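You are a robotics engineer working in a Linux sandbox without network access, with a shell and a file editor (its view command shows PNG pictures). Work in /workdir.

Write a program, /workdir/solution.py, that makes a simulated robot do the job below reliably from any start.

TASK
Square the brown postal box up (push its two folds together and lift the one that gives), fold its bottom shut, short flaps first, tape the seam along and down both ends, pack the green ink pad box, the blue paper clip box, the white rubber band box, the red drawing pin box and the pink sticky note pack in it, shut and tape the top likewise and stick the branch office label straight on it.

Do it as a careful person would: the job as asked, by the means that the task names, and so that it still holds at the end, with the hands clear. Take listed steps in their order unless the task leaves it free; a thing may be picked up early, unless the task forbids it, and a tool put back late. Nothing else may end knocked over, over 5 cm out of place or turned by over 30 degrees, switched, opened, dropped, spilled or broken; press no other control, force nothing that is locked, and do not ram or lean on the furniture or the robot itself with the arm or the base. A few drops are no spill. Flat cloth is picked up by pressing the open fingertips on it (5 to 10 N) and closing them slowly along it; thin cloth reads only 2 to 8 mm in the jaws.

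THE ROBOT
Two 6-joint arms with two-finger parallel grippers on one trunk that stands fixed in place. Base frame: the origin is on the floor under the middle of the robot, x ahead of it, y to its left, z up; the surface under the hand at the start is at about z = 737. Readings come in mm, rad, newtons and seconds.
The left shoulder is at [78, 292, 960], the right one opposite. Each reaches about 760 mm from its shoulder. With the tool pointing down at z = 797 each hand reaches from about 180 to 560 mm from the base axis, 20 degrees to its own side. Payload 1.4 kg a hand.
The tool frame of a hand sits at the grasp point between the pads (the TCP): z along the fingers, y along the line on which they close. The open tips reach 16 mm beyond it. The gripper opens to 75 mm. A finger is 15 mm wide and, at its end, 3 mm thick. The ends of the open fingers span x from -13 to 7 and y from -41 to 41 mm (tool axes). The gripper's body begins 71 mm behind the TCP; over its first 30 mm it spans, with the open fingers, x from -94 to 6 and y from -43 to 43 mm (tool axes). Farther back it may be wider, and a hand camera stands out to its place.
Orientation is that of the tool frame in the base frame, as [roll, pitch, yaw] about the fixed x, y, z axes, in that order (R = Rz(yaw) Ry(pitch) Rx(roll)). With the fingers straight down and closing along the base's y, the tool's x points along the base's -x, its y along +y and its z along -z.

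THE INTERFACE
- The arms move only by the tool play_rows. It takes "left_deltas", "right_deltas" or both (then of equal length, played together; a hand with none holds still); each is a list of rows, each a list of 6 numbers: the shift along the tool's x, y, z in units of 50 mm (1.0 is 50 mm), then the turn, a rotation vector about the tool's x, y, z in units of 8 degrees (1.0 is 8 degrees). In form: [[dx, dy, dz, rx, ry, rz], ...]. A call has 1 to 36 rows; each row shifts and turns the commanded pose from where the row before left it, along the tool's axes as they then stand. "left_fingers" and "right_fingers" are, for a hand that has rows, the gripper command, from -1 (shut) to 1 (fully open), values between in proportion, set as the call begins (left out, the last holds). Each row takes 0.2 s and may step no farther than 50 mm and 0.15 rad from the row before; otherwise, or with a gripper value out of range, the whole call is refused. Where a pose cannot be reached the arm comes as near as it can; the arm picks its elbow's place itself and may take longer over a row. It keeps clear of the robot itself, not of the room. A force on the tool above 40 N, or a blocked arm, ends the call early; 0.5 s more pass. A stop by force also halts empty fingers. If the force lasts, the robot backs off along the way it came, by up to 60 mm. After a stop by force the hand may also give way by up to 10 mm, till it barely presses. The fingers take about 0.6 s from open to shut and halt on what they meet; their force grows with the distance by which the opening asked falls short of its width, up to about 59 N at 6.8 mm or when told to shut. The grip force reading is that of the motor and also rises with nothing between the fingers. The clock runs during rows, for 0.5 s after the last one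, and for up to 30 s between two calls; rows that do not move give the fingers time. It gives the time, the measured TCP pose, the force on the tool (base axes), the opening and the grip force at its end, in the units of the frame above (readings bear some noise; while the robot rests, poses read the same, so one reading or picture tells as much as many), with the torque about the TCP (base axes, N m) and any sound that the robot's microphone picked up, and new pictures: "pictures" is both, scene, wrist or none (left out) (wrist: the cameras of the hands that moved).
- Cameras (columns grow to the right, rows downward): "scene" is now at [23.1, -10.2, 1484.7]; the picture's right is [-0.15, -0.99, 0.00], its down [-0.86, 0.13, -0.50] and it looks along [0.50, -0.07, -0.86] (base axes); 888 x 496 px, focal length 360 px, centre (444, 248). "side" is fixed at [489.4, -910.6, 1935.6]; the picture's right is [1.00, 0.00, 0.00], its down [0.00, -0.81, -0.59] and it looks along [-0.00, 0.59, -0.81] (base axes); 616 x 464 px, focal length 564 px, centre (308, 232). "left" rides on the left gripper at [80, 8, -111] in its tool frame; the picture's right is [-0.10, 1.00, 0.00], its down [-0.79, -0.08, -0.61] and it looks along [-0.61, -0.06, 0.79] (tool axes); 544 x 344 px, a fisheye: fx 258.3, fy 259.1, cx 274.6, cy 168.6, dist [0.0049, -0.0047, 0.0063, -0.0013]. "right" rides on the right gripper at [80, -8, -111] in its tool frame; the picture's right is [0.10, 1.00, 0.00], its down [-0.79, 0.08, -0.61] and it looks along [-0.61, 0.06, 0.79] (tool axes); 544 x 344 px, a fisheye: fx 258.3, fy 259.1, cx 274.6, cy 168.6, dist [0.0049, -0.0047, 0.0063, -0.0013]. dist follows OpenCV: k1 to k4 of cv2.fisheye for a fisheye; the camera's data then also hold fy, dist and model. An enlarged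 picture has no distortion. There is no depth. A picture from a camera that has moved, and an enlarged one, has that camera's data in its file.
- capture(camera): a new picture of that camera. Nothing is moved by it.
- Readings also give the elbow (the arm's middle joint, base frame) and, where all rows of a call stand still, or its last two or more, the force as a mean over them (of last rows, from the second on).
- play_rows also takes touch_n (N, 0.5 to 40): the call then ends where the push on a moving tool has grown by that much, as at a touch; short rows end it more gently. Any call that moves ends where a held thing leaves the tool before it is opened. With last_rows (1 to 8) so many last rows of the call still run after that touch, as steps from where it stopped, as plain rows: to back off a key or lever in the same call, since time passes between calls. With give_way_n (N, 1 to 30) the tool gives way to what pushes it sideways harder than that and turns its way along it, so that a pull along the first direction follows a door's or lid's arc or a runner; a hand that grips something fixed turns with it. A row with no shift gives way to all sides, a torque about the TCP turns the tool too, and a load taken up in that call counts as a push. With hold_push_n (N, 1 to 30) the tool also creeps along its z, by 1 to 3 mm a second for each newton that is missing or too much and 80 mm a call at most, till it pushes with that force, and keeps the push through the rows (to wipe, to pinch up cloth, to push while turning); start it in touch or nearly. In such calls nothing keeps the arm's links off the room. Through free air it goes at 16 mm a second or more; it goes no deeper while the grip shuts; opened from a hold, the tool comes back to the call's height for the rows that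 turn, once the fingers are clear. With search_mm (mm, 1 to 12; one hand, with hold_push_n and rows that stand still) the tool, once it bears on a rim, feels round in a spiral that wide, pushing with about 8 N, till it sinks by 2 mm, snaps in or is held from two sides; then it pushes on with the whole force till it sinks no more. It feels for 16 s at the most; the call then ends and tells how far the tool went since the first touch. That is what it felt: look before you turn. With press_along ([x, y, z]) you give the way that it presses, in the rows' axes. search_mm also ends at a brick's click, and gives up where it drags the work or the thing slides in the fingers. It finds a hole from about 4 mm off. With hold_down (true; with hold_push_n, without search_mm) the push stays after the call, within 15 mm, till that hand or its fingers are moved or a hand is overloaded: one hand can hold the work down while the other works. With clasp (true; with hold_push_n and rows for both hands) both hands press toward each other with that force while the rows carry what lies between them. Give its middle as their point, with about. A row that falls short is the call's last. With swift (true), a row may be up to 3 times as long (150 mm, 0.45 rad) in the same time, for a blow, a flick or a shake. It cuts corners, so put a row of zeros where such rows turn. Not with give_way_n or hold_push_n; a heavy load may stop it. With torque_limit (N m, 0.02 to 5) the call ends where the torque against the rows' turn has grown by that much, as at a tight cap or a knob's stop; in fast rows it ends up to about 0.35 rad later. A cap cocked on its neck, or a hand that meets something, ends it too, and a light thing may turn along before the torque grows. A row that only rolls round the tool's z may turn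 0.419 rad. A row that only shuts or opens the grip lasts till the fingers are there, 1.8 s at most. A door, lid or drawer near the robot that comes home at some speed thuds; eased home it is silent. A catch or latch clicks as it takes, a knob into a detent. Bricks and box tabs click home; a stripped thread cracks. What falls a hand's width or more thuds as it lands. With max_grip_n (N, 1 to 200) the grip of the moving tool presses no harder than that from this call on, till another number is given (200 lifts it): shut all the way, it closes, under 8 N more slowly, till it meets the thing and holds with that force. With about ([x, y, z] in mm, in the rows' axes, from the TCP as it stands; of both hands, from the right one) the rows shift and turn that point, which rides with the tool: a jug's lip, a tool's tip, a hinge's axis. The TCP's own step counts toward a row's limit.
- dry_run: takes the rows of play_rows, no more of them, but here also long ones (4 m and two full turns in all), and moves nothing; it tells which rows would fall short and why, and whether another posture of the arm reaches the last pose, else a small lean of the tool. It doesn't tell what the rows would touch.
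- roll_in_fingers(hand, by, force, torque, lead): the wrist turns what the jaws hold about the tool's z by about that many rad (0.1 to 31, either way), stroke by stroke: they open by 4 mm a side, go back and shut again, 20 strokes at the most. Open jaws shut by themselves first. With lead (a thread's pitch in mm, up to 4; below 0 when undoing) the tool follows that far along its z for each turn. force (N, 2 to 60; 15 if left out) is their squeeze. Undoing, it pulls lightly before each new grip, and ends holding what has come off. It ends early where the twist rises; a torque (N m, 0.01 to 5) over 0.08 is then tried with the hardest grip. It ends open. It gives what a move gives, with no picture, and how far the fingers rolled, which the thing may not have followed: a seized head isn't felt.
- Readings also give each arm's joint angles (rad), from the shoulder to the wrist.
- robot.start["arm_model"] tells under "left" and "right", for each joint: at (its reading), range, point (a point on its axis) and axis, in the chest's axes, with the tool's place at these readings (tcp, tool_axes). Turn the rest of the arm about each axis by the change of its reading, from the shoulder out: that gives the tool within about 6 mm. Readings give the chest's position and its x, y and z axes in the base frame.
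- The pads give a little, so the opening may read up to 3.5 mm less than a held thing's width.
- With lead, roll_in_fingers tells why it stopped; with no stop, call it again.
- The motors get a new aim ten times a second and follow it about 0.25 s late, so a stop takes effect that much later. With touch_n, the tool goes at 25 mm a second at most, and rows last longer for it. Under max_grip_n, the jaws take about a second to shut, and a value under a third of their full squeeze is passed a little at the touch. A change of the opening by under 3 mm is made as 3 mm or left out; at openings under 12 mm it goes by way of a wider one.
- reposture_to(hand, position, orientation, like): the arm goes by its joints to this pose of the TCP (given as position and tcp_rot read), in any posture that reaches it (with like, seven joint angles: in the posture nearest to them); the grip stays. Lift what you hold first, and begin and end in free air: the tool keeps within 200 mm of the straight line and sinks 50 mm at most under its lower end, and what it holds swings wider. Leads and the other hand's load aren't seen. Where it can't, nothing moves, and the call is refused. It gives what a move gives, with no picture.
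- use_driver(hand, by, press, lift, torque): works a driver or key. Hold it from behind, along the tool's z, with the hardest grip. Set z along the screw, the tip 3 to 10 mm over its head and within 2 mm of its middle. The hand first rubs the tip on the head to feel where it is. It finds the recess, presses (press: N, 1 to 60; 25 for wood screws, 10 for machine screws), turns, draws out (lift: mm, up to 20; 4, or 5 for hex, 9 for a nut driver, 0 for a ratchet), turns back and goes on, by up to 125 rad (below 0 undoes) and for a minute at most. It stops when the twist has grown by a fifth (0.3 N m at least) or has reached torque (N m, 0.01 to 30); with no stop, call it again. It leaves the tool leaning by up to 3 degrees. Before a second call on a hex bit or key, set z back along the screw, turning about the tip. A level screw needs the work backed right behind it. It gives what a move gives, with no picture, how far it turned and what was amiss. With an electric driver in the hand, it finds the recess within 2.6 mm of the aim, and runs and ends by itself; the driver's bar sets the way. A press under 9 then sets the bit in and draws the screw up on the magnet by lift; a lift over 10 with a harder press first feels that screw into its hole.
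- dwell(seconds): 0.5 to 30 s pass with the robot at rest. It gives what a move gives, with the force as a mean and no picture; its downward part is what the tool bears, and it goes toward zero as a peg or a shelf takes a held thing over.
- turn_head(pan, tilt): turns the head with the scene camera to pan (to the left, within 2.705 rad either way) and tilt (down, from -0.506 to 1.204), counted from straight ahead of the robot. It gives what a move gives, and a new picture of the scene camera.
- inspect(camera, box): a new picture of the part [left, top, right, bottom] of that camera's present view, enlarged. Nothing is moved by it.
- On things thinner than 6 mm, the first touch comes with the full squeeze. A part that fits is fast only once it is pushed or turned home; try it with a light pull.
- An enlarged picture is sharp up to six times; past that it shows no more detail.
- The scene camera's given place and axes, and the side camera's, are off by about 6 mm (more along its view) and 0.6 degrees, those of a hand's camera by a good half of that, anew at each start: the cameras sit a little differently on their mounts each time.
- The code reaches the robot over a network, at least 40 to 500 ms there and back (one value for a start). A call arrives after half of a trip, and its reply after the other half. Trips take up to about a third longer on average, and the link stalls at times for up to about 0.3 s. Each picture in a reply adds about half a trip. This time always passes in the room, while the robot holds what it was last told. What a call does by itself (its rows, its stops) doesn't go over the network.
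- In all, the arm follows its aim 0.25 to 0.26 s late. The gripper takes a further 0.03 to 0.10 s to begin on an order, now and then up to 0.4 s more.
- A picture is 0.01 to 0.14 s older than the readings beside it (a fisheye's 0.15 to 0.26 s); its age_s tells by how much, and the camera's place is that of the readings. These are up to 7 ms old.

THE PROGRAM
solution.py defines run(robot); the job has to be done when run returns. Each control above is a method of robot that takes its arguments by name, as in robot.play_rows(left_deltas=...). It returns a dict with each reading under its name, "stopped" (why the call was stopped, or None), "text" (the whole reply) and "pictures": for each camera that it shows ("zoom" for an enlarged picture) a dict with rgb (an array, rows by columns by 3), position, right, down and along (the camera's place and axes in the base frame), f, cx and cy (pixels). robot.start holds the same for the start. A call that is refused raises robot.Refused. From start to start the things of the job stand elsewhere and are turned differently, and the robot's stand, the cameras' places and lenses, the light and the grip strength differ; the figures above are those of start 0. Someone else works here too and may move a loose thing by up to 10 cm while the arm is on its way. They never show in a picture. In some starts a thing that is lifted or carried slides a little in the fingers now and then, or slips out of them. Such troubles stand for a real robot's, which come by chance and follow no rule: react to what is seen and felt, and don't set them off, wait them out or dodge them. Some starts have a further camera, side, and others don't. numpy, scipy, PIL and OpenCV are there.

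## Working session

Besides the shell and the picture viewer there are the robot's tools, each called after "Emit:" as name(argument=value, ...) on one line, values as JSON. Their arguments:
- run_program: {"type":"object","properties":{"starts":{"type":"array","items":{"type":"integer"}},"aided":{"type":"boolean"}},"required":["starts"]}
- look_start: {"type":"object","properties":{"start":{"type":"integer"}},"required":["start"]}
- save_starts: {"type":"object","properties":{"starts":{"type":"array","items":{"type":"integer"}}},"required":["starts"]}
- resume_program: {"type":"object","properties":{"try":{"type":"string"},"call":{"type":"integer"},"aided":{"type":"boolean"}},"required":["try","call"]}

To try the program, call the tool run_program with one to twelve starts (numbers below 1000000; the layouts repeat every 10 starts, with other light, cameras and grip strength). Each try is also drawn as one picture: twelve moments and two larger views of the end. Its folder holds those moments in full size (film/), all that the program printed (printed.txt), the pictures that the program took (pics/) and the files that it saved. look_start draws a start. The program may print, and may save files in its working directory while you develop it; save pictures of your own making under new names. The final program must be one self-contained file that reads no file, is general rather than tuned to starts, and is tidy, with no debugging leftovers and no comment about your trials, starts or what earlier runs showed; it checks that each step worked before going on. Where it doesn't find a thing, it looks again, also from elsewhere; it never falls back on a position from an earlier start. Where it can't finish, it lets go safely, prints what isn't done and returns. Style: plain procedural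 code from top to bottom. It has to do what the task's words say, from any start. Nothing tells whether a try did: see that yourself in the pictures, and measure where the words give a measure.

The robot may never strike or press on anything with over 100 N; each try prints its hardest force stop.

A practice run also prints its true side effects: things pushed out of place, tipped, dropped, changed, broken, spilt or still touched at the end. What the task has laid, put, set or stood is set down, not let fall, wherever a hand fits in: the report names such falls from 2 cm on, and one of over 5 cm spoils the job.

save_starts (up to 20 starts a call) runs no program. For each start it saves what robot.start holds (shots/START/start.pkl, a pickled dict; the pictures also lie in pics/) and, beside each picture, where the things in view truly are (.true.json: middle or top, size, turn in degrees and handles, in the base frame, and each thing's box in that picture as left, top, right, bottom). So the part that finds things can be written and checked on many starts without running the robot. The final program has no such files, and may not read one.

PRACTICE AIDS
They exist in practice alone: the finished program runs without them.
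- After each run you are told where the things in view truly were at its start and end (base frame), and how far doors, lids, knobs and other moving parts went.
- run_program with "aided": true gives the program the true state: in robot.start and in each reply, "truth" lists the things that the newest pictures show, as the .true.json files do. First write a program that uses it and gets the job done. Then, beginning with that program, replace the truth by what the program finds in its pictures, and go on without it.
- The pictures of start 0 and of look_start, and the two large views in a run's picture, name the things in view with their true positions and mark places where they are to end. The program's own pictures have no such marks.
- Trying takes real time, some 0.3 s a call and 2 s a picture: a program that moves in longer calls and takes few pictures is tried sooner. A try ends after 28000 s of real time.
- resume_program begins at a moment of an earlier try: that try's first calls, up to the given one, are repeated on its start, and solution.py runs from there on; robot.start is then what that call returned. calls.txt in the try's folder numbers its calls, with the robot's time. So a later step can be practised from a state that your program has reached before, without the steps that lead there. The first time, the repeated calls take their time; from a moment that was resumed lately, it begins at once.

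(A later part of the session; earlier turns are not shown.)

```bash
cd /workdir && cat src/00_basics.py src/10_arm.py src/20_motion.py
```

```text
"""Squares up a flat postal box, shuts and tapes its bottom, packs it, shuts and tapes its top and labels it.

Lengths are in mm, angles in degrees and forces in N. Places are in the base frame unless told otherwise.
"""
import itertools
import re
from collections import namedtuple
from types import SimpleNamespace

import cv2
import numpy as np
from scipy.spatial.transform import Rotation

S = SimpleNamespace()  # all that is known about the robot and the room during a run


def trace(name): pass  # DEV
def troubled(): pass  # DEV
class Failed(Exception):
    """A step of the job did not work."""


class Strayed(Failed):
    """An arm has left its path without meeting anything."""


# ---------------------------------------------------------------- geometry

X, Y, Z = np.eye(3)
NIL = np.zeros(3)


def vec(*values):
    return np.array(values, float)


def cos(angle):
    return np.cos(np.radians(angle))


def sin(angle):
    return np.sin(np.radians(angle))


def atan2(y, x):
    return np.degrees(np.arctan2(y, x))


def wrap(angle, period=360):
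    return (angle + period / 2) % period - period / 2


def dot(a, b):
    return np.einsum("...i,...i", a, b)


def norm(v):
    return np.sqrt(dot(v, v))


def unit(v):
    return v / (norm(v)[..., None] + 1e-12)


def level(azimuth):
    """The horizontal unit vector with this azimuth."""
    return np.stack([cos(azimuth), sin(azimuth), np.zeros(np.shape(azimuth))], -1)


def azimuth(v):
    return atan2(v[..., 1], v[..., 0])


def turn(axis, angle=1.0):
    """The rotation by angle about a unit axis, or by a rotation vector alone."""
    return Rotation.from_rotvec(np.radians(axis * angle)).as_matrix()


def turn_vector(R):
    return np.degrees(Rotation.from_matrix(R).as_rotvec())


def axes(z, x):
    """The frame with this z axis whose x axis is as near to x as it can be."""
    z = unit(z)
    x = unit(x - z * (x @ z))
    return np.stack([x, np.cross(z, x), z], -1)


def pointing(heading, dip, roll=0):
    """A tool's axes with the fingers along a heading and dip; the camera is underneath, or rolled toward the left."""
    return turn(Z, heading) @ turn(Y, 90 + dip) @ turn(Z, roll)
# ---------------------------------------------------------------- the arms

HANDS = ("left", "right")
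SIDE = {"left": -1, "right": 1}
SHOULDER = {"left": vec(60, 300, 960), "right": vec(60, -300, 960)}
UPPER_ARM, FOREARM, WRIST_LINK, ELBOW_BEND = 264, 252.2, 74, 13.76
WRIST_TO_TCP = vec(44, 0, 166.3)
JOINT_MIN, JOINT_MAX = vec(-148, -88, 24, -88, 10, -118), vec(173, 118, 172, 88, 170, 118)
SOFTNESS = np.degrees(1 / vec(80, 80, 80, 10, 10, 10))  # lag of each motor, degrees per N m
FRICTION = vec(0.3, 1.0, 0.82, 0.5, 0.68, 0.54)  # lag of each motor while it moves
FLEX = vec(0.04, 0.05, 0.03, 0.4, 0.7, 0.7)  # give between motor and link, degrees per N m
PLAY = vec(0.16, 0.08, 0.02, 0.09, 0.08, 0.09)  # by how much a link trails its motor
SLACK = vec(0, 0, 0, 0.12, 0.03, 0.03)  # by how much the least weight shifts a link
# The errors that differ from run to run, by rows: joint offsets, the camera's seat and the arm's foot (shift, turn).
NO_ERROR = np.zeros((3, 6))
USUAL_ERROR = np.array([[0] * 6, [0] * 6, [0, 0, 0, 0.15, -0.7, 0]])
ERROR_SPREAD = np.array([[0.6, 0.4, 0.7, 2.5, 2.5, 3.5], [3.5, 3.5, 3.5, 0.3, 0.3, 0.3], [5, 4, 3, 0.25, 0.3, 0.1]])
TIP = vec(0, 0, 16)

# The tool point `at` is to be at p, with the tool's axes R, and to push with `force`; the fingers go to `gap` on the way.
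Aim = namedtuple("Aim", "p R force at gap", defaults=(NIL, TIP, None))


def shifted(aim, by):
    """The aim moved by a vector, without its push."""
    return aim._replace(p=aim.p + by, force=NIL)


def pushing(aim, force):
    return aim._replace(force=force)


def opened(aim, gap):
    return aim._replace(gap=gap)


def footing(hand, error):
    """Where the arm's first joint is and how it is turned; with its own errors unless others are given."""
    foot = (S.arm[hand].error if error is None else error)[2]
    return SHOULDER[hand] + foot[:3], turn(foot[3:])


def posture(hand, q, error=None):
    """Forward kinematics: the TCP, the tool's axes, and each joint's pivot and axis."""
    side, (foot, tilt) = SIDE[hand], footing(hand, error)
    out, across, up = level(side * q[..., 0]) @ tilt.T, level(side * q[..., 0] + 90) @ tilt.T, tilt @ Z
    pitch = np.cumsum(q[..., 1:4], -1) - vec(0, ELBOW_BEND, 0)
    links = [sin(pitch[..., i, None]) * out + cos(pitch[..., i, None]) * up for i in range(3)]
    shoulder = foot + 20 * out
    elbow = shoulder + UPPER_ARM * links[0]
    wrist = elbow + FOREARM * links[1]
    knuckle = wrist + WRIST_LINK * links[2]
    hinge = np.cross(across, links[2])
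    swing, roll = side * (q[..., 4, None] - 90), side * q[..., 5, None]
    z = cos(swing) * links[2] - sin(swing) * across
    x = cos(roll) * hinge + sin(roll) * np.cross(z, hinge)
    R = np.stack([x, np.cross(z, x), z], -1)
    pivots = np.stack([shoulder - 20 * out, shoulder, elbow, wrist, knuckle, knuckle], -2)
    joint_axes = np.stack([side * up + 0 * z, across, across, across, side * hinge, side * z], -2)
    return SimpleNamespace(p=knuckle + R @ WRIST_TO_TCP, R=R, pivots=pivots, axes=joint_axes)


def joints_at(hand, tcp, R, error=None):
    """Inverse kinematics: the joint angles for poses of the tool, and how far each is within the arm's range."""
    side, (foot, tilt) = SIDE[hand], footing(hand, error)
    knuckle = (tcp - R @ WRIST_TO_TCP - foot) @ tilt
    heading = azimuth(knuckle)
    out, across = level(heading), level(heading + 90)
    x, z = R[..., 0] @ tilt, R[..., 2] @ tilt
    link = unit(z - across * dot(z, across)[..., None])
    span = knuckle - WRIST_LINK * link - 20 * out
    bend = np.degrees(np.arccos(np.clip((dot(span, span) - UPPER_ARM**2 - FOREARM**2) / (2 * UPPER_ARM * FOREARM), -1, 1)))
    q2 = 90 - atan2(span[..., 2], dot(span, out)) - atan2(FOREARM * sin(bend), UPPER_ARM + FOREARM * cos(bend))
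    q3 = bend + ELBOW_BEND
    q4 = wrap(90 - q2 - q3 - atan2(link[..., 2], dot(link, out)))
    hinge = np.cross(across, link)
    swing = atan2(-dot(z, across), dot(z, link))
    roll = atan2(dot(np.cross(hinge, x), z), dot(hinge, x))
    q = np.stack([side * heading, q2, q3, q4, 90 + side * swing, side * roll], -1)
    return q, np.minimum(np.minimum(q - JOINT_MIN, JOINT_MAX - q).min(-1), (512 - norm(span)) / 2)


def joints_for(hand, aims, error=None):
    return joints_at(hand, np.array([aim.p - aim.R @ aim.at for aim in aims]), np.array([aim.R for aim in aims]), error)


def torques(arm, point, force):
    """What a force at a point does to each joint, in N m."""
    return dot(arm.axes, np.cross(point[..., None, :] - arm.pivots, force[..., None, :])) / 1000


def weight_torques(arm):
    """What the arm's own weight does to each joint."""
    pivots = np.moveaxis(arm.pivots, -2, 0)
    parts = [((pivots[i] + pivots[i + 1]) / 2, weight, i) for i, weight in ((1, 12), (2, 9), (3, 4.5), (4, 4))]
    parts.append((arm.p + arm.R @ vec(-32, 0, -90), 6, 5))
    return sum(torques(arm, point, -weight * Z) * (np.arange(6) <= last) for point, weight, last in parts)


def sag(hand, q, heading, effort):
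    """By how much the links stand beyond their motors, which last moved along heading and exert effort on the work."""
    torque = weight_torques(posture(hand, q)) - effort
    return FLEX * torque + SLACK * np.tanh(torque / 0.05) - PLAY * np.clip(heading, -1, 1)


def load_torques(hand, arm):
    load = S.arm[hand].load
    return torques(arm, arm.p + arm.R @ load.centre, load.weight * Z) if load else np.zeros(6)
# ---------------------------------------------------------------- moving and feeling

# What a hand carries and by which grip: its weight and, in the tool's frame, its centre and the balls that cover it.
Load = namedtuple("Load", "thing grip weight centre balls")


def read_pose(hand):
    return vec(*S.reply[hand + "_position"]), Rotation.from_euler("xyz", S.reply[hand + "_tcp_rot"]).as_matrix()


def read_joints(hand):
    return joints_for(hand, [Aim(*read_pose(hand), at=NIL)], NO_ERROR)[0][0]


def gap(hand):
    return S.reply[hand + "_finger_gap"]


def true_joints(hand, effort=0):
    arm, q = S.arm[hand], read_joints(hand)
    return q + arm.error[0] + sag(hand, q, arm.heading, effort + load_torques(hand, posture(hand, q)))


def take_over(hand):
    """Carry on from where the arm stands, whatever it was meant to do."""
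    arm = S.arm[hand]
    arm.q = true_joints(hand)
    now = posture(hand, arm.q)
    arm.aim = Aim(now.p, now.R, at=NIL)


def feel(hand, at=None):
    """Where the tool truly is and with what force it pushes, from the lag of its motors."""
    arm = S.arm[hand]
    at = arm.aim.at if at is None else at
    now = posture(hand, true_joints(hand))
    lag = joints_for(hand, [arm.sent], NO_ERROR)[0][0] - read_joints(hand)
    lag -= 0.8 * FRICTION * arm.heading.clip(-1, 1) + SOFTNESS * load_torques(hand, now)
    levers = torques(now, now.p + now.R @ at, np.eye(3)).T
    rows = np.vstack([levers * (SOFTNESS / FRICTION)[:, None], np.eye(3) / 20])
    force = np.linalg.lstsq(rows, np.r_[lag / FRICTION, NIL], rcond=None)[0]
    now = posture(hand, true_joints(hand, levers @ force))
    return Aim(now.p + now.R @ at, now.R, force, at)


def gone_slack(hand):
    """Whether the motors bear next to nothing although they have been told to push."""
    borne = norm(vec(*S.reply[hand + "_force"]))
    return borne < 5 and min(norm(S.arm[hand].aim.force), norm(feel(hand).force)) > borne + 9


def blend(a, b, count):
    """Even steps from the aim a to the aim b."""
    swing = turn_vector(a.R.T @ b.R)
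    return [Aim(a.p + (b.p - a.p) * s, a.R @ turn(swing, s), a.force + (b.force - a.force) * s, a.at + (b.at - a.at) * s, b.gap)
            for s in np.arange(1, count + 1) / count]


def step_count(a, b, mm, deg):
    shift = norm(b.p - a.p - a.R @ (b.at - a.at))
    return int(np.ceil(max(shift / mm, norm(turn_vector(a.R.T @ b.R)) / deg, norm(b.force - a.force) / 4, 1e-6)))


def commands(hand, aims):
    """The poses to ask for so that the soft arm truly follows the aims and pushes as they say."""
    arm = S.arm[hand]
    q = joints_for(hand, aims)[0]
    headings = []
    for step in np.diff(q, axis=0, prepend=[arm.q]):
        arm.heading = arm.heading + (np.sign(step) - arm.heading) * np.minimum(1, abs(step) / 0.4)
        headings.append(arm.heading)
    arm.q, arm.aim = q[-1], aims[-1]
    poses = posture(hand, q)
    effort = torques(poses, np.array([a.p for a in aims]), np.array([a.force for a in aims])) + load_torques(hand, poses)
    q = q - arm.error[0] - sag(hand, q, headings, effort) + FRICTION * headings + SOFTNESS * effort
    poses = posture(hand, np.clip(q, JOINT_MIN, JOINT_MAX), NO_ERROR)
    return [Aim(p, R, at=NIL) for p, R in zip(poses.p, poses.R)]


def play(paths, **options):
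    """Send one aim a row for each hand in paths; the fingers are set as the first row begins."""
    rows, sources = {hand: [] for hand in paths}, []
    for index, goals in enumerate(zip(*[commands(hand, aims) for hand, aims in paths.items()])):
        count = max(step_count(S.arm[hand].sent, goal, 49, 8.4) for hand, goal in zip(paths, goals))
        sources += [index] * count
        for hand, goal in zip(paths, goals):
            for pose in blend(S.arm[hand].sent, goal, count):
                last, S.arm[hand].sent = S.arm[hand].sent, pose
                rows[hand].append(np.r_[(pose.p - last.p) @ last.R / 50, turn_vector(last.R.T @ pose.R) / 8].tolist())
    for hand, aims in paths.items():
        if aims[-1].gap is not None:
            S.arm[hand].gap = aims[-1].gap
            options[hand + "_fingers"] = float(aims[-1].gap / 37.5 - 1)
    for first in range(0, len(sources), 36):
        S.reply = S.robot.play_rows(**{hand + "_deltas": rows[hand][first:first + 36] for hand in rows}, **options)
        stopped, meant = S.reply["stopped"], {hand: S.arm[hand].aim for hand in HANDS}
        lost = [hand for hand in HANDS if stopped or hand + " hand out of reach" in S.reply["text"] or gone_slack(hand)]
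        for hand in lost:
            S.arm[hand].sent = Aim(*read_pose(hand), at=NIL)
            if not (stopped and hand in paths):  # a stop resets the commanded pose by itself
                S.reply = S.robot.reposture_to(hand=hand, position=S.reply[hand + "_position"], orientation=S.reply[hand + "_tcp_rot"])
            take_over(hand)
        slip = re.search(r"row (\d+) \((\w+) hand\): the held thing left", stopped or "")
        if slip and not S.arm[slip[2]].load:  # a flap has merely come loose between the jaws
            whole = {hand: paths.get(hand, [meant[hand]] * (sources[-1] + 1)) for hand in HANDS}
            return play(part(whole, sources[min(first + int(slip[1]), len(sources)) - 1]), **options)
        if lost:
            raise Failed(stopped) if stopped else Strayed("an arm did not follow its aim")


def move(paths, mm=25, deg=6, rest=1, **options):
    """Go straight through lists of aims, one for each hand; the hands pass their n-th aims together."""
    last, calls = {hand: S.arm[hand].aim for hand in paths}, []
    for index in range(max(map(len, paths.values()))):
        goals = {hand: aims[min(index, len(aims) - 1)] for hand, aims in paths.items()}
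        count = max(step_count(last[hand], goals[hand], mm, deg) for hand in paths)
        if not calls or any(goals[hand].gap != last[hand].gap for hand in paths):
            calls.append({hand: [] for hand in paths})
        for hand in paths:
            calls[-1][hand] += blend(last[hand], goals[hand], count)
        last = goals
    for call in calls:
        play({hand: aims + aims[-1:] * rest for hand, aims in call.items()}, **options)


def fingers(hand, opening, rows=3, **options):
    play({hand: [opened(S.arm[hand].aim, opening)] * rows}, **options)


def settle(*hands, within=1.2):
    """Nudge joints that friction has left short, till the free tools are where they are meant to be."""
    for _ in range(3):
        astray = []
        for hand in hands:
            arm, q = S.arm[hand], true_joints(hand)
            if norm(posture(hand, q).p - posture(hand, arm.q).p) > within:
                short = arm.q - q
                lead = np.sign(short) * np.maximum(np.sign(short) * (arm.heading + short / FRICTION), 0.7)
                arm.heading = np.where(abs(short) > 0.07, np.clip(lead, -2.5, 2.5), arm.heading)
                astray.append(hand)
        if not astray:
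            return
        play({hand: [S.arm[hand].aim] * 2 for hand in astray})
```

```bash
cd /workdir && cat src/30_plan.py src/90_main.py; cat dev.py exp.py full.py ed l.sh s.sh mocks.sh
```

```text
# ---------------------------------------------------------------- keeping clear of things

Solid = namedtuple("Solid", "centre R half")
# Balls (x, y, z, radius) that cover the gripper's body and camera, and one finger from its pad outward.
HAND_BALLS = np.array([(x, y, -86, 27) for x in (-16, -72) for y in (-21, 21)]
                      + [(-44, 0, -122, 34), (10, 0, -126, 15), (38, 0, -126, 15), (64, 0, -126, 15), (89, 0, -123, 24)], float)
FINGER_BALLS = np.array([(3, 2, 12, 4.5), (-9, 2, 12, 4.5), (-2, 4, -8, 9), (-22, 4, -8, 8), (-4, 6, -32, 11), (-24, 6, -32, 11),
                         (-44, 5, -32, 9), (-6, 8, -58, 13), (-36, 8, -58, 13), (-68, 6, -58, 11)])


def cover(hand, q, gaps=None, load=None):
    """Balls that cover the arm, from its foot out to its load: their centres for each row of q, and their radii."""
    poses, load = posture(hand, q), load or S.arm[hand].load
    line = poses.pivots - 190 * Z * (np.arange(6) == 0)[:, None]
    centres, radii = [], []
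    for joint, (count, radius) in enumerate(((3, 52), (4, 48), (5, 40), (2, 36))):
        along = np.arange(1, count + 1)[:, None] / count
        centres.append(line[:, joint, None] * (1 - along) + line[:, joint + 1, None] * along)
        radii += [radius] * count
    half_gaps = np.array([S.arm[hand].gap if gap is None else gap for gap in gaps or [None]])[:, None, None] / 2
    for balls, side in [(HAND_BALLS, 0), (FINGER_BALLS, 1), (FINGER_BALLS * vec(1, -1, 1, 1), -1)] + ([(load.balls, 0)] if load else []):
        centres.append(poses.p[:, None] + (balls[:, :3] + side * half_gaps * Y) @ poses.R.transpose(0, 2, 1))
        radii += list(balls[:, 3])
    return np.concatenate(centres, 1), np.array(radii)


def distance(solid, points):
    beyond = abs((points - solid.centre) @ solid.R) - solid.half
    return norm(np.maximum(beyond, 0)) + np.minimum(np.maximum(np.maximum(beyond[..., 0], beyond[..., 1]), beyond[..., 2]), 0)


def room_round(points, ignored, radii=0):
    """The least room between balls and the things in the room."""
    centre, R, half = map(np.array, zip(*[solid for name in S.solids if name not in ignored for solid in S.solids[name]]))
    gaps = distance(Solid(centre[:, None], R, half[:, None]), points.reshape(-1, 3)).min(0)
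    return (gaps.reshape(points.shape[:-1]) - radii).min(-1)


def between(a, a_radii, b, b_radii):
    """The room between two sets of balls, row by row."""
    squares = dot(a, a)[:, :, None] + dot(b, b)[:, None] - 2 * a @ b.transpose(0, 2, 1)
    return (np.sqrt(abs(squares)) - a_radii[:, None] - b_radii).min((1, 2))


def clearance(covers, touching=(), moving=HANDS):
    """The least room around the moving arms for each row of their covers."""
    room = [between(*covers["left"], *covers["right"])] if len(covers) == 2 else []
    for centres, radii in [covers[hand] for hand in covers if hand in moving]:
        room.append(between(centres[:, :10], radii[:10], centres[:, 14:], radii[14:]))
        centres, radii = centres[:, 4:], radii[4:]
        room.append(room_round(centres, touching, radii))
        room.append((centres[..., 2] - radii - S.table)[:, radii > (9 if "table" in touching else 0)].min(1))
    return np.min(np.broadcast_arrays(*room), 0)


# Lists of aims by hand, and how easily the arms follow them: the least of their spare range (degrees) and room (mm).
Plan = namedtuple("Plan", "ease paths choice", defaults=(None,))


def rate(paths, touching=(), choice=None, load=None):
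    """The plan for these paths; load is what the right hand will carry by then."""
    covers, spare = {}, np.inf
    for hand, aims in paths.items():
        q, margin = joints_for(hand, aims)
        if margin.min() < -15:
            return Plan(margin.min(), paths, choice)
        asked = q + SOFTNESS * torques(posture(hand, q), np.array([aim.p for aim in aims]), np.array([aim.force for aim in aims]))
        spare = min(spare, margin.min(), (asked - JOINT_MIN).min() + 4, (JOINT_MAX - asked).min() + 4)
        covers[hand] = cover(hand, q, [aim.gap for aim in aims], load if hand == "right" else None)
    return Plan(min(spare, clearance(covers, touching).min()), paths, choice)


def easiest(plans, enough=10):
    """The first of the plans that is easy enough, else the easiest one."""
    best = Plan(-np.inf, {})
    for plan in plans:
        best = plan if plan.ease > best.ease else best
        if best.ease >= enough:
            break
    return best


def both(plan_for):
    """One plan out of those for either hand."""
    left, right = map(plan_for, HANDS)
    return Plan(min(left.ease, right.ease), {**left.paths, **right.paths}, right.choice)


def feasible(plan):
    print("   ease", repr(plan.ease) if hasattr(plan.ease, "why") else "%.0f" % plan.ease) if plan.ease < 5 else None  # DEV
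    if plan.ease < -4:
        raise Failed("the arms have no room or reach for the next move")
    return plan


def part(paths, first, end=None):
    return {hand: aims[first:end] for hand, aims in paths.items()}


def starts(paths):
    return {hand: aims[0] for hand, aims in paths.items()}


def by_preference(*ranges):
    """All combinations of the values, those with early values first."""
    picks = sorted(itertools.product(*[range(len(values)) for values in ranges]), key=lambda pick: sum(i * i for i in pick))
    return [tuple(values[i] for values, i in zip(ranges, pick)) for pick in picks]


PACE = vec(4.5, 5, 6, 7, 7, 8)  # how far each joint goes in one row of a free move


def free_way(goals, pace):
    """The hands' aims, row by row, on their way through free air to their goals, round whatever is in the way."""
    start = np.array([S.arm[hand].q for hand in HANDS])
    end = np.array([joints_for(hand, [goals[hand]])[0][0] if hand in goals else S.arm[hand].q for hand in HANDS])
    moving = np.array([[hand in goals] for hand in HANDS])

    def rows_of(stops):
        legs = [np.linspace(a, b, int(np.ceil((abs(b - a) / PACE).max() / pace)) + 1)[1:] for a, b in zip(stops, stops[1:])]
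        return np.concatenate([[stops[0]]] + legs)

    def shortfall(rows):
        rows = np.insert(rows, np.arange(1, len(rows)), (rows[1:] + rows[:-1]) / 2, 0)
        room = clearance({hand: cover(hand, rows[:, i], [goals.get(hand, S.arm[hand].aim).gap]) for i, hand in enumerate(HANDS)}, moving=goals)
        ramp = 2.0 * np.arange(len(rows)) - 2
        return (np.minimum(22, np.minimum(room[0] + ramp, room[-1] + ramp[::-1])) - room).max()

    random = np.random.default_rng(0)
    routes = [[start, end]]
    for spread in np.linspace(3, 35, 500):
        shares = np.sort(random.uniform(-0.2, 1.2, (2, 2, 1)), 0).clip(0, 1)[:random.integers(1, 3)]
        detours = start + (end - start) * shares + moving * spread * (random.normal(size=(len(shares), 2, 6)) * 0.6 - vec(0, 0.7, 0.3, 0, 0, 0))
        routes.append([start, *np.where(moving, np.clip(detours, JOINT_MIN + 8, JOINT_MAX - 8), start), end])
    best, least = None, np.inf
    for rows in sorted(map(rows_of, routes), key=len):
        value = shortfall(rows)
        if value < least:
            best, least = rows, value
        if value <= 0:
            break
    if least > 15:
        raise Failed("there is no free way for the arms")
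    poses = {hand: posture(hand, best[1:-1, HANDS.index(hand)]) for hand in goals}
    return {hand: [Aim(p, R, at=NIL) for p, R in zip(poses[hand].p, poses[hand].R)] + [goals[hand]] for hand in goals}


def travel(goals, rest=1, pace=1.0, **options):
    """Take the hands through free air to their goals."""
    for attempts_left in (2, 1, 0):
        try:
            return play({hand: aims + aims[-1:] * rest for hand, aims in free_way(goals, pace).items()}, **options)
        except Strayed:
            if not attempts_left:
                raise
# ---------------------------------------------------------------- the job

PLATFORM, MAST = (-36, 0, 400, 850, 0, 850), (-10, 0, 90, 90, 0, 1500)


def begin(robot):
    S.robot, S.reply, S.scene_error = robot, robot.start, NO_ERROR
    S.arm = {hand: SimpleNamespace(error=USUAL_ERROR, load=None, gap=gap(hand), heading=np.zeros(6),
                                   sent=Aim(*read_pose(hand), at=NIL)) for hand in HANDS}
    for hand in HANDS:
        take_over(hand)
    S.view = {camera: view_of(robot.start["pictures"][camera], camera) for camera in HANDS + ("scene",)}
    S.table = 825  # until the table has been seen, keep well above it and short of its far half
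    S.solids = {"robot": solids_of([PLATFORM, MAST], np.zeros(4)),
                "card": solids_of([(750, 0, 400, 900, 0, 1020)], np.zeros(4))}
    S.place, S.box_seen = {}, None


def let_go():
    """After a mishap, take the hands off the box, and put back what they still hold."""
    for hand in HANDS:
        arm, now = S.arm[hand], shifted(feel(hand, NIL), NIL)
        if arm.load and gap(hand) < 10:
            S.place[arm.load.thing.name], arm.load = np.r_[now.p[:2], S.table, 0], None
        way = [opened(now, 0 if arm.load else min(75, gap(hand) + 12))]
        while len(way) < 14 and clearance({hand: cover(hand, joints_for(hand, way[-1:])[0])})[0] < 15:
            steps = [shifted(way[-1], 15 * unit(Z - back * now.R[:, 2])) for back in ((2,) if len(way) < 3 else (0, 0.7, 2))]
            way.append(easiest((rate({hand: [step]}, S.solids.keys() - {"robot"}, step) for step in steps), enough=2).choice)
        move({hand: way[:1] + list(itertools.takewhile(lambda aim: joints_for(hand, [aim])[1][0] > 0, way[1:]))}, mm=12)
    for hand in HANDS:
        if S.arm[hand].load:
            put_back(hand)


def stand_up():
    if S.box.lying:
        carry(place_for(azimuth(S.home), (), 90).choice if S.box.lower_flaps else place_for(azimuth(S.home), FOLDING, 90).choice, 90)
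    if S.box.lying:
        raise Failed("the box still lies on its side")


def turn_for_taping():
    bring_box(azimuth(S.home) + 55, plan_taping)


def overturn():
    if not S.box.lower_flaps:
        bring_box(azimuth(S.home) + 20, lambda box: plan_overturning(box, box.place))
        carry(place_for(S.box.place[3], (), 180).choice, 180)
    stand_up()
    if not S.box.lower_flaps:
        raise Failed("the box still stands bottom up")


def set_for_packing():
    S.packing = packing_order()
    bring_box(azimuth(S.home), plan_all_packing)


def shutting(end):
    return [(f"creasing the right {end} flap", crease_short_flap, "right", "left"),
            (f"creasing the left {end} flap", crease_short_flap, "left", "right"),
            (f"folding the {end} shut", fold_flaps),
            (f"turning the box for taping its {end}", turn_for_taping),
            (f"taping the {end}", tape_seam)]


STEPS = [("looking round", survey),
         ("squaring the box up", square_up),
         ("standing it bottom up", stand_up),
         *shutting("bottom"),
         ("turning the box over", overturn),
         ("setting it for packing", set_for_packing),
         *[(f"packing thing {index + 1} of {len(GOODS)}", pack_next) for index in range(len(GOODS))],
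         *shutting("top"),
         ("putting the tape gun back", put_gun_home),
         ("sticking the label on", stick_label)]
ATTEMPTS = 4


def recover(name, mishap):
    """Tell of a mishap and get the hands clear."""
    print(f"Trouble with {name}: {mishap}.")
    troubled()  # DEV
    for _ in range(3):
        try:
            return let_go()
        except (Failed, S.robot.Refused) as further:
            print(f"Trouble with letting go: {further}.")


def carried_out(name, step, *arguments):
    """Try a step until it has worked. Tells whether it did."""
    for _ in range(ATTEMPTS):
        try:
            step(*arguments)
            return True
        except (Failed, S.robot.Refused) as mishap:
            recover(name, mishap)
    return False


def run(robot):
    begin(robot)
    to_do = list(STEPS)
    while to_do and carried_out(*to_do[0]):
        del to_do[0]
    carried_out("taking the hands away", travel, {hand: resting(hand) for hand in HANDS})
    print("Not done: " + "; ".join(name for name, *_ in to_do) + "." if to_do else "The parcel is packed, taped and labelled.")
"""dev harness: runs job.STEPS with truth logging, state pickles (auto resume) and hooks from exp.py"""
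import sys,os,glob,pickle,contextlib,traceback,shutil,time,copy
import job
from job import *
from PIL import Image
np.set_printoptions(precision=1,suppress=True,linewidth=220)
D=SimpleNamespace(n=0,T={},k=0,heard=[],t=0)
class Proxy:
    def __init__(s,r): s.r=r;s.start=r.start;s.Refused=r.Refused
    def __getattr__(s,name):
        def f(**k):
            r=getattr(s.r,name)(**k);D.n+=1;note(r)
            if r.get('stopped'): print(D.n,'STOPPED',r['stopped'])
            odd=[l for l in r['text'].split('\n') if 'reach' in l or 'short' in l or 'clear' in l]
            if odd: print(D.n,'TEXT',odd)
            if r.get('heard'): D.heard.append((D.n,r['heard']))
            return r
        return f
def note(r):
    if 'time_s' in r: D.t=r['time_s'];D.m=D.n
    for t in r.get('truth',[]) or []: D.T[t['name'].replace('brown postal box ','')]=dict(t,n=D.n)
def save(i):
    pickle.dump((vars(D),{k:v for k,v in vars(S).items() if k!='robot' and (k!='views' or i==1)},i),open(f'state_{i:02d}_{D.n}_t{D.t}.pkl','wb'))
def main(robot):
    import exp
    P=Proxy(robot);first=0;t=robot.start.get('time_s',1)
    if t>0:
        fs=[f for f in glob.glob('/workdir/runs/*/state_*_t*.pkl') if abs(float(f.split('_t')[-1][:-4])-t)<.06]
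        for f in sorted(fs,key=os.path.getmtime)[::-1]:
            d,s,first=pickle.load(open(f,'rb'))
            if 'left_position' not in robot.start or norm(vec(*s['reply']['left_position'])-robot.start['left_position'])<3: break
        vars(D).update(d);D.n=getattr(D,'m',D.n-1);S.box_seen=None;vars(S).update(s);S.robot=P;D.k=0;print('resumed',f)
    else: note(robot.start);D.first=robot.start['pictures'];job.begin(P)
    steps=exp.setup(list(job.STEPS))
    for i,(name,fn,*a) in enumerate(steps):
        if i<first: continue
        if i>first: save(i)
        print(f'== {i} {fn.__name__} call {getattr(D,"m",D.n)} t {D.t}')
        if not job.carried_out(name,fn,*a): return print('GAVE UP')
    save(len(steps));print('== end call',D.m,'t',D.t)
def run(robot):
    shutil.copy('/workdir/exp.py','exp.txt');shutil.copy('/workdir/job.py','job.txt')
    with open('out.txt','w',buffering=1) as f, contextlib.redirect_stdout(f):
        try: main(robot)
        except SystemError: print('ENOUGH Error')
        except Exception: print(D.n,D.t,''.join(traceback.format_exc().splitlines(True)[7:])[-400:])
        if D.heard: print('heard',*[f"{n}:{str(h).replace(', ','').replace('rip','r')}" for n,h in D.heard][-20:])
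PARTS={'brown postal box':('centre',(0,0,-76.7)),'back wall':('centre',(0,0,76.7)),'right wall':('centre',(111.7,0,0)),'left wall':('centre',(-111.7,0,0))}
for _e,_s in (('bottom',-1),('top',1)):
    PARTS.update({f'front {_e} flap':('pivot',(0,45.5*_s,-76.7)),f'back {_e} flap':('pivot',(0,45.5*_s,76.7)),f'right {_e} flap':('pivot',(111.7,41.5*_s,0)),f'left {_e} flap':('pivot',(-111.7,41.5*_s,0))})
def boxpose(age=2):
    k=[n for n in PARTS if n in D.T and D.T[n]['n']>=D.n-age and PARTS[n][0] in D.T[n]]
    if len(k)<3: return None
    th=shear();a=np.array([PARTS[n][1] for n in k],float);b=np.array([D.T[n][PARTS[n][0]] for n in k])
    h=np.clip(a[:,2]+75,0,150);e=a[:,0]-np.clip(a[:,0],-110,110);a[:,0]+=h*cos(th)+e*(sin(th)-1);a[:,2]+=h*(sin(th)-1)-e*cos(th)
    R=Rotation.align_vectors(b-b.mean(0),a-a.mean(0))[0].as_matrix()
    return b.mean(0)-R@a.mean(0),R
def shear():
    c=[(D.T[n]['n'],180-D.T[n]['now'] if n=='back wall' else D.T[n]['now']) for n in('back wall','left wall','right wall') if n in D.T];return max(c)[1] if c else 90
def boxline(age=2):
    o=''.join(' '+''.join(w[0] for w in n.split()[:2])+'=%d'%D.T[n]['now'] for n in sorted(D.T,key=lambda n:n.split()[::-1]) if 'flap' in n and D.T[n]['n']>=D.n-age and abs(D.T[n]['now'])>2.5);b=boxpose(age)
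    if not b: return '?'+o
    d=(b[0]-S.box.place[:3]-middle(S.box)*Z)@turn(Z,S.box.place[3]);tilt=np.degrees(np.arccos(min(1,abs(b[1][2]).max())))
    return '%s yaw%+.1f'%(d,wrap(azimuth(b[1][:,0])+90-S.box.place[3],180))+(' TILT%.0f'%tilt if tilt>1.5 else '')+' w=%d'%shear()+o
def snap(name,point=None,radius=170,cam=None):
    pics=D.first;cam=cam or('side' if 'side' in pics else 'scene');point=S.box.place[:3]+(middle(S.box)+25)*Z if point is None else point
    if cam=='side' and cam not in S.view: S.view[cam]=view_of(pics[cam],cam)
    v=job.close_up(cam,point,radius);Image.fromarray(v.rgb).save(f'{D.n:03d}_{name.replace(" ","_")}.png');return v
def goods():
    b=boxpose(9)
    if b: print('  goods',*[f"{g.name[:2]}{((D.T[g.name]['centre']-b[0])@turn(Z,S.box.place[3])+vec(0,0,47.3)).round().astype(int)}" for g in GOODS if norm(D.T[g.name]['centre']-b[0])<130])
def trace(name):
    if not D.trace: return
    snap(name);print(D.n,name,boxline(0),'|',*[f'{h[0]}{(feel(h).p-S.arm[h].aim.p).round().astype(int)}F{feel(h).force.round().astype(int)}' for h in HANDS if norm(S.arm[h].aim.force)>0])
def troubled():
    D.k+=1;print(D.n,'  in',*[f.name for f in traceback.extract_tb(sys.exc_info()[2])[1:]]);trace('trouble')
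    if D.k>getattr(D,'patience',3): raise SystemError('enough')
job.troubled=troubled;job.trace=trace;D.trace=True
_fit_box=job.fit_box
def fit_box(views,*a):
    before=copy.deepcopy(S.box);r=_fit_box(views,*a)
    if hasattr(S,'robot'):
        print(D.n,'   true',boxline());pickle.dump((views,a,before,S.table,copy.deepcopy(D.T),D.n),open(f'fit_{D.n:03d}.pkl','wb'))
    return r
job.fit_box=fit_box
job.Slot.__new__.__defaults__=(0,)
from dev import *
def setup(steps):
    D.patience=0
    return steps[:9]
from dev import *
def setup(steps):
    D.patience=2;f=steps[15]
    def crease_top(): goods();f[1](*f[2:])
    steps[15]=(f[0],crease_top)
    return steps[:21]
#!/bin/bash
# ed: python edit script on stdin, then build and lint
cd /workdir; (echo "from sub import *"; cat) > /tmp/e.py; PYTHONPATH=/workdir python3 /tmp/e.py && python3 build.py && python3 lint.py
#!/bin/bash
/workdir/last.sh ${1:-6} ${2:-250} '[0-9]*.png' | sed 's/ [bflr]b=[89][09]//g;s/array//g;s/  */ /g;s/ w=90//' | grep -v 'moved \[ *-\?[0-6] *-\?[0-6] *-\?[0-3]\] q 0.[234]\|find.*q 0.[345]\|stays.*q 0.[345]\|^resumed' | cut -c1-150
#!/bin/bash
# s.sh n [context]: troubles of the last n runs
for d in $(ls -d /workdir/runs/*/ | sort -V | tail -${1:-1}); do echo "#### $(basename $d) $(grep '^== ' $d/out.txt | awk '{printf "%s:%s ", $2, ($2=="end"?$4:$5)}')"
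grep -B${2:-1} 'Trouble\|TEXT\|   in \|goods\|GAVE\|Error\|tape \[\|label \|^heard' $d/out.txt | grep -v '^--\|STOPPED\|raise \|~~' | sed 's/ [bflr]b=[89][09]//g;s/array//g;s/  */ /g;s/ w=90//;s/Trouble with/!!/;s/; the commanded pose.*//' | cut -c1-170; done
#!/bin/bash
cd /workdir; echo ${@:-0 1 2 3 4 5 6 7 8 9} | tr ' ' '\n' | OMP_NUM_THREADS=1 OPENBLAS_NUM_THREADS=1 xargs -P2 -I{} sh -c 'python3 mock.py $V {} > /tmp/mock_{}.txt 2>&1'
for n in ${@:-0 1 2 3 4 5 6 7 8 9}; do grep -v ' pack .*} $' /tmp/mock_$n.txt | grep -v '^    \|^  File' | grep -v "s {'lself': -2} $" | awk '!/pack_next/||!s[$NF]++' | grep -v ' square_up\|  sim '; done
```

```bash
cd /workdir && cat src/55_things.py
```

```text
# ---------------------------------------------------------------- finding the things

def block(x, y, length, width, bottom, top):
    """The top and the sides of an upright block."""
    lid = vec(x, y, top) + np.array([(-1, -1, 0), (1, -1, 0), (1, 1, 0), (-1, 1, 0)]) * vec(length, width, 0) / 2
    drop = (top - bottom) * Z
    return [lid] + [np.array([a, b, b - drop, a - drop]) for a, b in zip(lid, np.roll(lid, 1, 0)) if top > bottom]


def circle(centre, radius):
    return centre + 1.02 * radius * level(np.arange(0, 360, 30))


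def ring(centre, radius):
    """A thin ring, as faces."""
    inner, outer = circle(centre, radius - 0.3), circle(centre, radius + 0.3)
    return [np.array([inner[i - 1], inner[i], outer[i], outer[i - 1]]) for i in range(len(inner))]


# A thing in its own frame: its tint, the patches that have this tint, its faces and the blocks that it fills.
# A tint is log(red / green) and log(blue / green) less those of the table's wood.
Thing = namedtuple("Thing", "name tint patches faces blocks")
RED, WHITE = (0.72, 0.24), (-0.18, 0.28)


def packet(name, tint, length, width, height):
    faces = block(0, 0, length, width, 0, height)
    return Thing(name, tint, faces[:1], faces, [(0, 0, length, width, 0, height)])


GREEN_BOX = packet("green ink pad box", (-0.8, -0.08), 84, 52, 22)
BLUE_BOX = packet("blue paper clip box", (-0.52, 0.76), 72, 46, 26)
WHITE_BOX = packet("white rubber band box", WHITE, 70, 48, 30)
RED_BOX = packet("red drawing pin box", RED, 60, 44, 28)
PINK_PACK = packet("pink sticky note pack", (0.27, 0.46), 52, 40, 32)
GOODS = (GREEN_BOX, BLUE_BOX, WHITE_BOX, RED_BOX, PINK_PACK)
BOARD_HEIGHT = 8
HUB, HANDLE = vec(36.5, 8.5, 54), (-93.5, -17.7, 120, 20, 12, 46)
GUN = Thing("tape gun", RED, [circle(HUB, 36), block(*HANDLE)[0]], block(*HANDLE) + ring(HUB, 36) + ring(HUB, 54),
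            [HANDLE, *[(36.5, 8.5, *size, 0, 56) for size in ((106, 50), (86, 86), (50, 106))], (115, -35, 76, 54, 0, 56)])
FEEDER = (26, 0, 118, 120, 0, 74)
LABEL = Thing("branch office label", WHITE, block(0, 0, 114, 76, 75, 75), block(0, 0, 114, 76, 75, 75), [FEEDER, (0, 0, 114, 76, 70, 76)])


RIGID, WALLS, FLAPS = np.zeros(5), vec(1, 0, 0, 0, 0), vec(0, 1, 1, 1, 1)


def carton(lying, lower_flaps):
    """The postal box's shape, long side along y. Its values: the walls' angle, then the near, far, right and left upper flaps'."""
    def faces(values):
        shear, near, far, right, left = values.T[..., None]
        slant = 150 * (sin(shear) * X - cos(shear) * Y)
        first = 110 * Y - (75 * X + 0 * slant if lying else slant / 2)
        corners = [first, first - 220 * Y, first - 220 * Y + slant, first + slant]
        quads = []
        for a, b, rim, upper_flap in zip(corners, corners[1:] + corners[:1], (45.5, 41.5) * 2, (near, right, far, left)):
            run = unit(b - a)
            inward = np.cross(Z, run)
            a, b = a - 2.5 * inward, b - 2.5 * inward
            quads.append((a - rim * Z, b - rim * Z, b + rim * Z, a + rim * Z))
            for up, angle in ((Z, upper_flap), (-Z, lower_flaps)):
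                flap = 76 * (cos(angle) * up + sin(angle) * inward)
                hinge = a + rim * up + 2.5 * run, b + rim * up - 2.5 * run
                quads.append((*hinge, hinge[1] + flap, hinge[0] + flap))
        quads = np.array(quads).transpose(2, 0, 1, 3)
        return quads @ turn(Y, 90) + 78.5 * Z if lying else quads + (47.3 if lower_flaps else 121.5) * Z
    return faces


def spot_on(place, point):
    """A point of a thing's own frame in the base frame; a place is x, y, z and yaw."""
    return place[:3] + point @ turn(Z, place[3]).T


def aim_on(place, aim):
    """An aim of a thing's own frame in the base frame."""
    c, s = cos(place[3]), sin(place[3])
    R = np.array([(c, -s, 0), (s, c, 0), (0, 0, 1)])
    return Aim(place[:3] + R @ aim.p, R @ aim.R, R @ aim.force, aim.at, aim.gap)


def paths_on(place, paths):
    return {hand: [aim_on(place, aim) for aim in aims] for hand, aims in paths.items()}


def solids_of(blocks, place):
    return [Solid(spot_on(place, vec(x, y, (bottom + top) / 2)), turn(Z, place[3]), vec(length, width, top - bottom) / 2)
            for x, y, length, width, bottom, top in blocks]


def note(thing, place):
    S.place[thing.name], S.solids[thing.name] = place, solids_of(thing.blocks, place)


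def extent(box):
    """The least and the greatest corner of the postal box, in its own frame."""
    corners = carton(box.lying, box.lower_flaps)(box.angles[None]).reshape(-1, 3)
    return corners.min(0), corners.max(0)


def box_solid(box):
    low, high = extent(box)
    return solids_of([(*(low + high)[:2] / 2, *(high - low)[:2], low[2], high[2])], box.place)[0]


def note_box(**changes):
    """Record the postal box's place, stance or angles, and the room that it now takes."""
    vars(S.box).update(changes)
    S.solids["box"] = [box_solid(S.box)]


def behind_box(view, points):
    """Which points the postal box hides, if its place is known."""
    if "box" not in S.solids:
        return np.zeros(points.shape[:-1], bool)
    return hidden(view, points, placed(carton(S.box.lying, S.box.lower_flaps)(S.box.angles[None]), S.box.place[None])[0])


def tints(view):
    """Each pixel's tint and, third, its brightness, all against the wood and card in the picture."""
    tone = cv2.transform(np.log(cv2.blur(view.rgb, (3, 3)) + np.float32(10)), np.array([(1, -1, 0), (0, -1, 1), [1 / 3] * 3]))
    wood = (abs(tone[..., 0] - 0.2) < 0.13) & (abs(tone[..., 1] + 0.33) < 0.18)
    return tone - (np.median(tone[wood], 0) if wood.any() else np.float32([0.19, -0.32, 4.85]))


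def likeness(view, tint):
    """How much each pixel looks like a tint, from 0 to 1."""
    tone = tints(view)
    if tint == WHITE:
        return np.exp(-(norm(tone[..., :2] - tint) / 0.13) ** 2) * np.clip(3 * tone[..., 2] + 0.7, 0, 1)
    strength = np.clip(tone[..., :2] @ tint / dot(vec(*tint), tint), 0.65, 1.4)
    return np.exp(-(norm(tone[..., :2] - strength[..., None] * tint) / 0.16) ** 2)


def best_views(views, point, count):
    """The views that show most of what is round a point, and largest."""
    def worth(view):
        pixels = project(view, circle(point, 35)[None])
        shown = sample(np.float32(~arm_mask(view)), pixels) * ~behind_box(view, circle(point, 35))
        return shown.mean() ** 3 * cv2.contourArea(np.float32(pixels[0])) ** 0.5
    chosen = sorted(views, key=worth)[-count:]
    return [view for view in chosen if worth(view) >= 0.15 * worth(chosen[-1])]


def find(thing, views, near, reach, rise=3):
    """The place of a thing within reach of a point on its ground, or None if the pictures do not show it."""
    cell = max(2, reach // 170)
    steps = np.arange(-reach - 170, reach + 170, cell)
    grid = near + steps[:, None, None] * Y + steps[:, None] * X
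    raised = grid + np.mean([patch[0, 2] for patch in thing.patches]) * Z
    votes = seen = 0
    for view in views:
        shown = ~arm_mask(view)
        laid = sample(np.float32(np.dstack([likeness(view, thing.tint) * shown, shown])), project(view, raised))
        steepness = unit(view.p - raised)[..., 2] ** 2 * ~behind_box(view, raised)
        votes, seen = votes + laid[..., 0] * steepness, seen + laid[..., 1] * steepness
    votes = np.float32(votes / (seen + 0.05))
    best, guess = 0.25, None
    for yaw in range(-180, 180, 6) if thing is GUN else range(-90, 90, 6):
        inside = np.zeros((170 // cell * 2 + 1,) * 2, np.float32)
        for patch in thing.patches:
            cv2.fillConvexPoly(inside, np.int32((patch @ turn(Z, -yaw))[:, :2] / cell + len(inside) / 2), 1)
        around = cv2.dilate(inside, np.ones((12 // cell * 2 + 1,) * 2)) - inside
        match = cv2.filter2D(votes, -1, inside / inside.sum() - around / around.sum()) * (norm(grid - near) <= reach)
        if match.max() > best:
            best, guess = match.max(), np.r_[grid.reshape(-1, 3)[match.argmax()], yaw]
    if guess is None:
        return None
    chosen = best_views(views, spot_on(guess, thing.patches[0].mean(0)), 5)
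    place, _, quality = fit(chosen, lambda values: np.array([thing.faces]), guess, vec(5 + rise, 5 + rise, rise, 7), 300)
    print("   find", thing.name[:5], place, "m %.2f q %.2f" % (best, quality)) if rise < 10 or best < .45 or quality < .25 else None  # DEV
    return place if quality > 0.12 else None


def look_at(points, reach, attempt=0, swings=None):
    """Pictures of a point for each hand in points, swung outward round it by one of its swings; further attempts give others."""
    aims = {hand: [resting(hand)] for hand in HANDS if hand not in points}

    def plan(hand, dip, swing, roll, back):
        heading = azimuth(points[hand] - SHOULDER[hand]) + (0, 25, -25)[attempt % 3] + SIDE[hand] * swing
        return rate({**aims, hand: [looking_at(points[hand], reach + back + 40 * attempt, heading, dip, heading + 180 + SIDE[hand] * roll)]})
    for hand in points:
        choices = by_preference((66, 58, 50, 42, 34, 26), (swings or {}).get(hand, (0, -15, 15, -30, 30)), (0, -30, 30), (0, 40, 80))
        aims = feasible(easiest((plan(hand, *choice) for choice in choices), enough=15)).paths
    return look_from({hand: aims[hand][0] for hand in points})


def look_for(thing, hand):
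    """Find a thing anew near where it was last seen, from several sides if need be."""
    last = S.place[thing.name]
    for attempt in range(3):
        views = look_at({hand: last[:3] + 40 * Z}, 290, attempt) + [close_up("scene", last[:3], 240)]
        place = find(thing, views, last[:3], 130 + 60 * attempt)
        if place is not None and norm(place - last) > 20:  # it may have left the board, so its height is taken anew
            views += look_at({hand: place[:3] + 40 * Z}, 250, 1 + attempt % 2)
            place = find(thing, views, np.r_[place[:2], S.table + BOARD_HEIGHT / 2 * (thing in GOODS)], 30, rise=6)
        if place is not None:
            return note(thing, place)
    raise Failed(f"the {thing.name} was not found")


def fit_box(views, leeway, reach=110, spin=30, others=()):
    """Fit the postal box to the pictures, as it is noted or in one of the other stances; leeway is that of its angles."""
    fits = [(fit(views, carton(box.lying, box.lower_flaps), np.r_[S.box.place[:2], S.table, S.box.place[3], box.angles],
                 np.r_[reach, reach, 3, spin, leeway], int(reach * spin * 2)), box) for box in (S.box, *others)]
    (values, _, quality), box = max(fits, key=lambda pair: pair[0].support)
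    print("   box", values[[0, 1, 3, 4, 5, 6, 7, 8]].round().astype(int), "moved", (values[:4] - S.box.place)[[0, 1, 3]].round().astype(int), "q %.2f" % quality, "OTHER" * (box is not S.box), end=" ")  # DEV
    if quality > 0.13:
        note_box(place=vec(*values[:2], S.table, values[3]), angles=values[4:], lying=box.lying, lower_flaps=box.lower_flaps)
    return quality > 0.13


def look_at_box(leeway=RIGID, hands=HANDS, others=()):
    """Find the postal box anew, from several sides if need be, unless it has only just been seen."""
    if S.box_seen is S.reply:
        return
    for attempt in range(3):
        middle = S.solids["box"][0].centre
        views = look_at({hand: middle for hand in hands}, 380, attempt)
        if fit_box(views + [close_up("scene", middle, 240)], leeway, 110 + 30 * attempt, 30 + 20 * attempt, others):
            S.box_seen = S.reply
            return
    raise Failed("the postal box was not found as it should stand")


def card_solid(points):
    """The leaning instruction card, from the spots that stand high over the table."""
    points = points[(points[:, 2] > S.table + 90) & (points[:, 0] > 450)]
    if len(points) < 20:
        return S.solids["card"]
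    trios = np.random.default_rng(0).choice(points, (300, 3))
    normals = unit(np.cross(trios[:, 1] - trios[:, 0], trios[:, 2] - trios[:, 0]) + 1e-6)
    on_plane = abs(dot(points - trios[:, :1], normals[:, None])) < 6
    points = points[on_plane[on_plane.sum(1).argmax()]]
    R = axes(np.linalg.svd(points - points.mean(0))[2][2], Z)
    low, high = (points @ R).min(0) - vec(130, 30, 3), (points @ R).max(0) + vec(30, 30, 3)
    face = Solid(R @ (low + high) / 2, R, (high - low) / 2)
    back = R[:, 2] * np.sign(R[0, 2])
    return [face._replace(centre=face.centre + 60 * back, half=face.half + 60 * Z)]


def survey():
    """Look round with both hands, calibrate, and find everything on the table."""
    views = []
    for angles in SURVEY:
        poses = {hand: posture(hand, vec(*angles)) for hand in HANDS}
        views += look_from({hand: Aim(pose.p, pose.R, at=NIL) for hand, pose in poses.items()})
        if angles[1] < 0:  # with the arms drawn back, the scene camera sees most
            views += [close_up("scene", WORK_AREA + side * Y, 300) for side in (-250, 250)]
    S.views = views  # DEV
    take_stock(views, calibrate(views))


def take_stock(views, points):
    """Find the table, the things of the job and what stands round them in the survey's pictures."""
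    low = points[abs(points[:, 2] - WORK_AREA[2] - 10) < 60, 2]
    ground = np.r_[WORK_AREA[:2], np.percentile(low, 7) - BOARD_HEIGHT]
    for thing in (GREEN_BOX, BLUE_BOX, PINK_PACK, RED_BOX, WHITE_BOX, GUN, LABEL):
        known = [S.place[good.name][:3] for good in GOODS if good.name in S.place]
        near, reach = (np.mean(known, 0), 220) if known and thing in GOODS else (ground + BOARD_HEIGHT * Z * (thing in GOODS), 680)
        place = find(thing, views, near, reach, rise=12)
        if place is None:
            raise Failed(f"the {thing.name} was not found")
        note(thing, place)
    S.table = np.median([S.place[good.name][2] - BOARD_HEIGHT for good in GOODS] + 2 * [S.place[GUN.name][2], S.place[LABEL.name][2]])
    S.solids["card"] = card_solid(points)
    goods = np.array([S.place[good.name] for good in GOODS])
    board = np.r_[goods[:, :2].mean(0), S.table, np.median(goods[:, 3])]
    S.solids["wall"] = solids_of([(0, 410, 2000, 400, -500, 1000)], board)  # the room may end not far beyond the goods
    S.box = SimpleNamespace(place=vec(*(0.6 * board + 0.4 * S.place[GUN.name])[:3], 0), lying=True, lower_flaps=0, angles=2 * WALLS)
    if not fit_box(best_views(views, S.box.place[:3] - 75 * Y, 5), RIGID, 200, 45):
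        raise Failed("the flat postal box was not found")
    note_homes()


def note_homes():
    S.home, S.gun_home = np.r_[spot_on(S.box.place, -75 * Y), S.box.place[3]], S.place[GUN.name]
    # What lies on the table shows how far it reaches at least.
    feet = [spot_on(S.box.place, carton(True, 0)(S.box.angles[None]).reshape(-1, 3))]
    feet += [spot_on(S.place[thing.name], np.vstack(thing.faces)) for thing in GOODS + (GUN, LABEL)]
    S.table_top = cv2.convexHull(np.float32(np.vstack(feet)[:, :2]))
```

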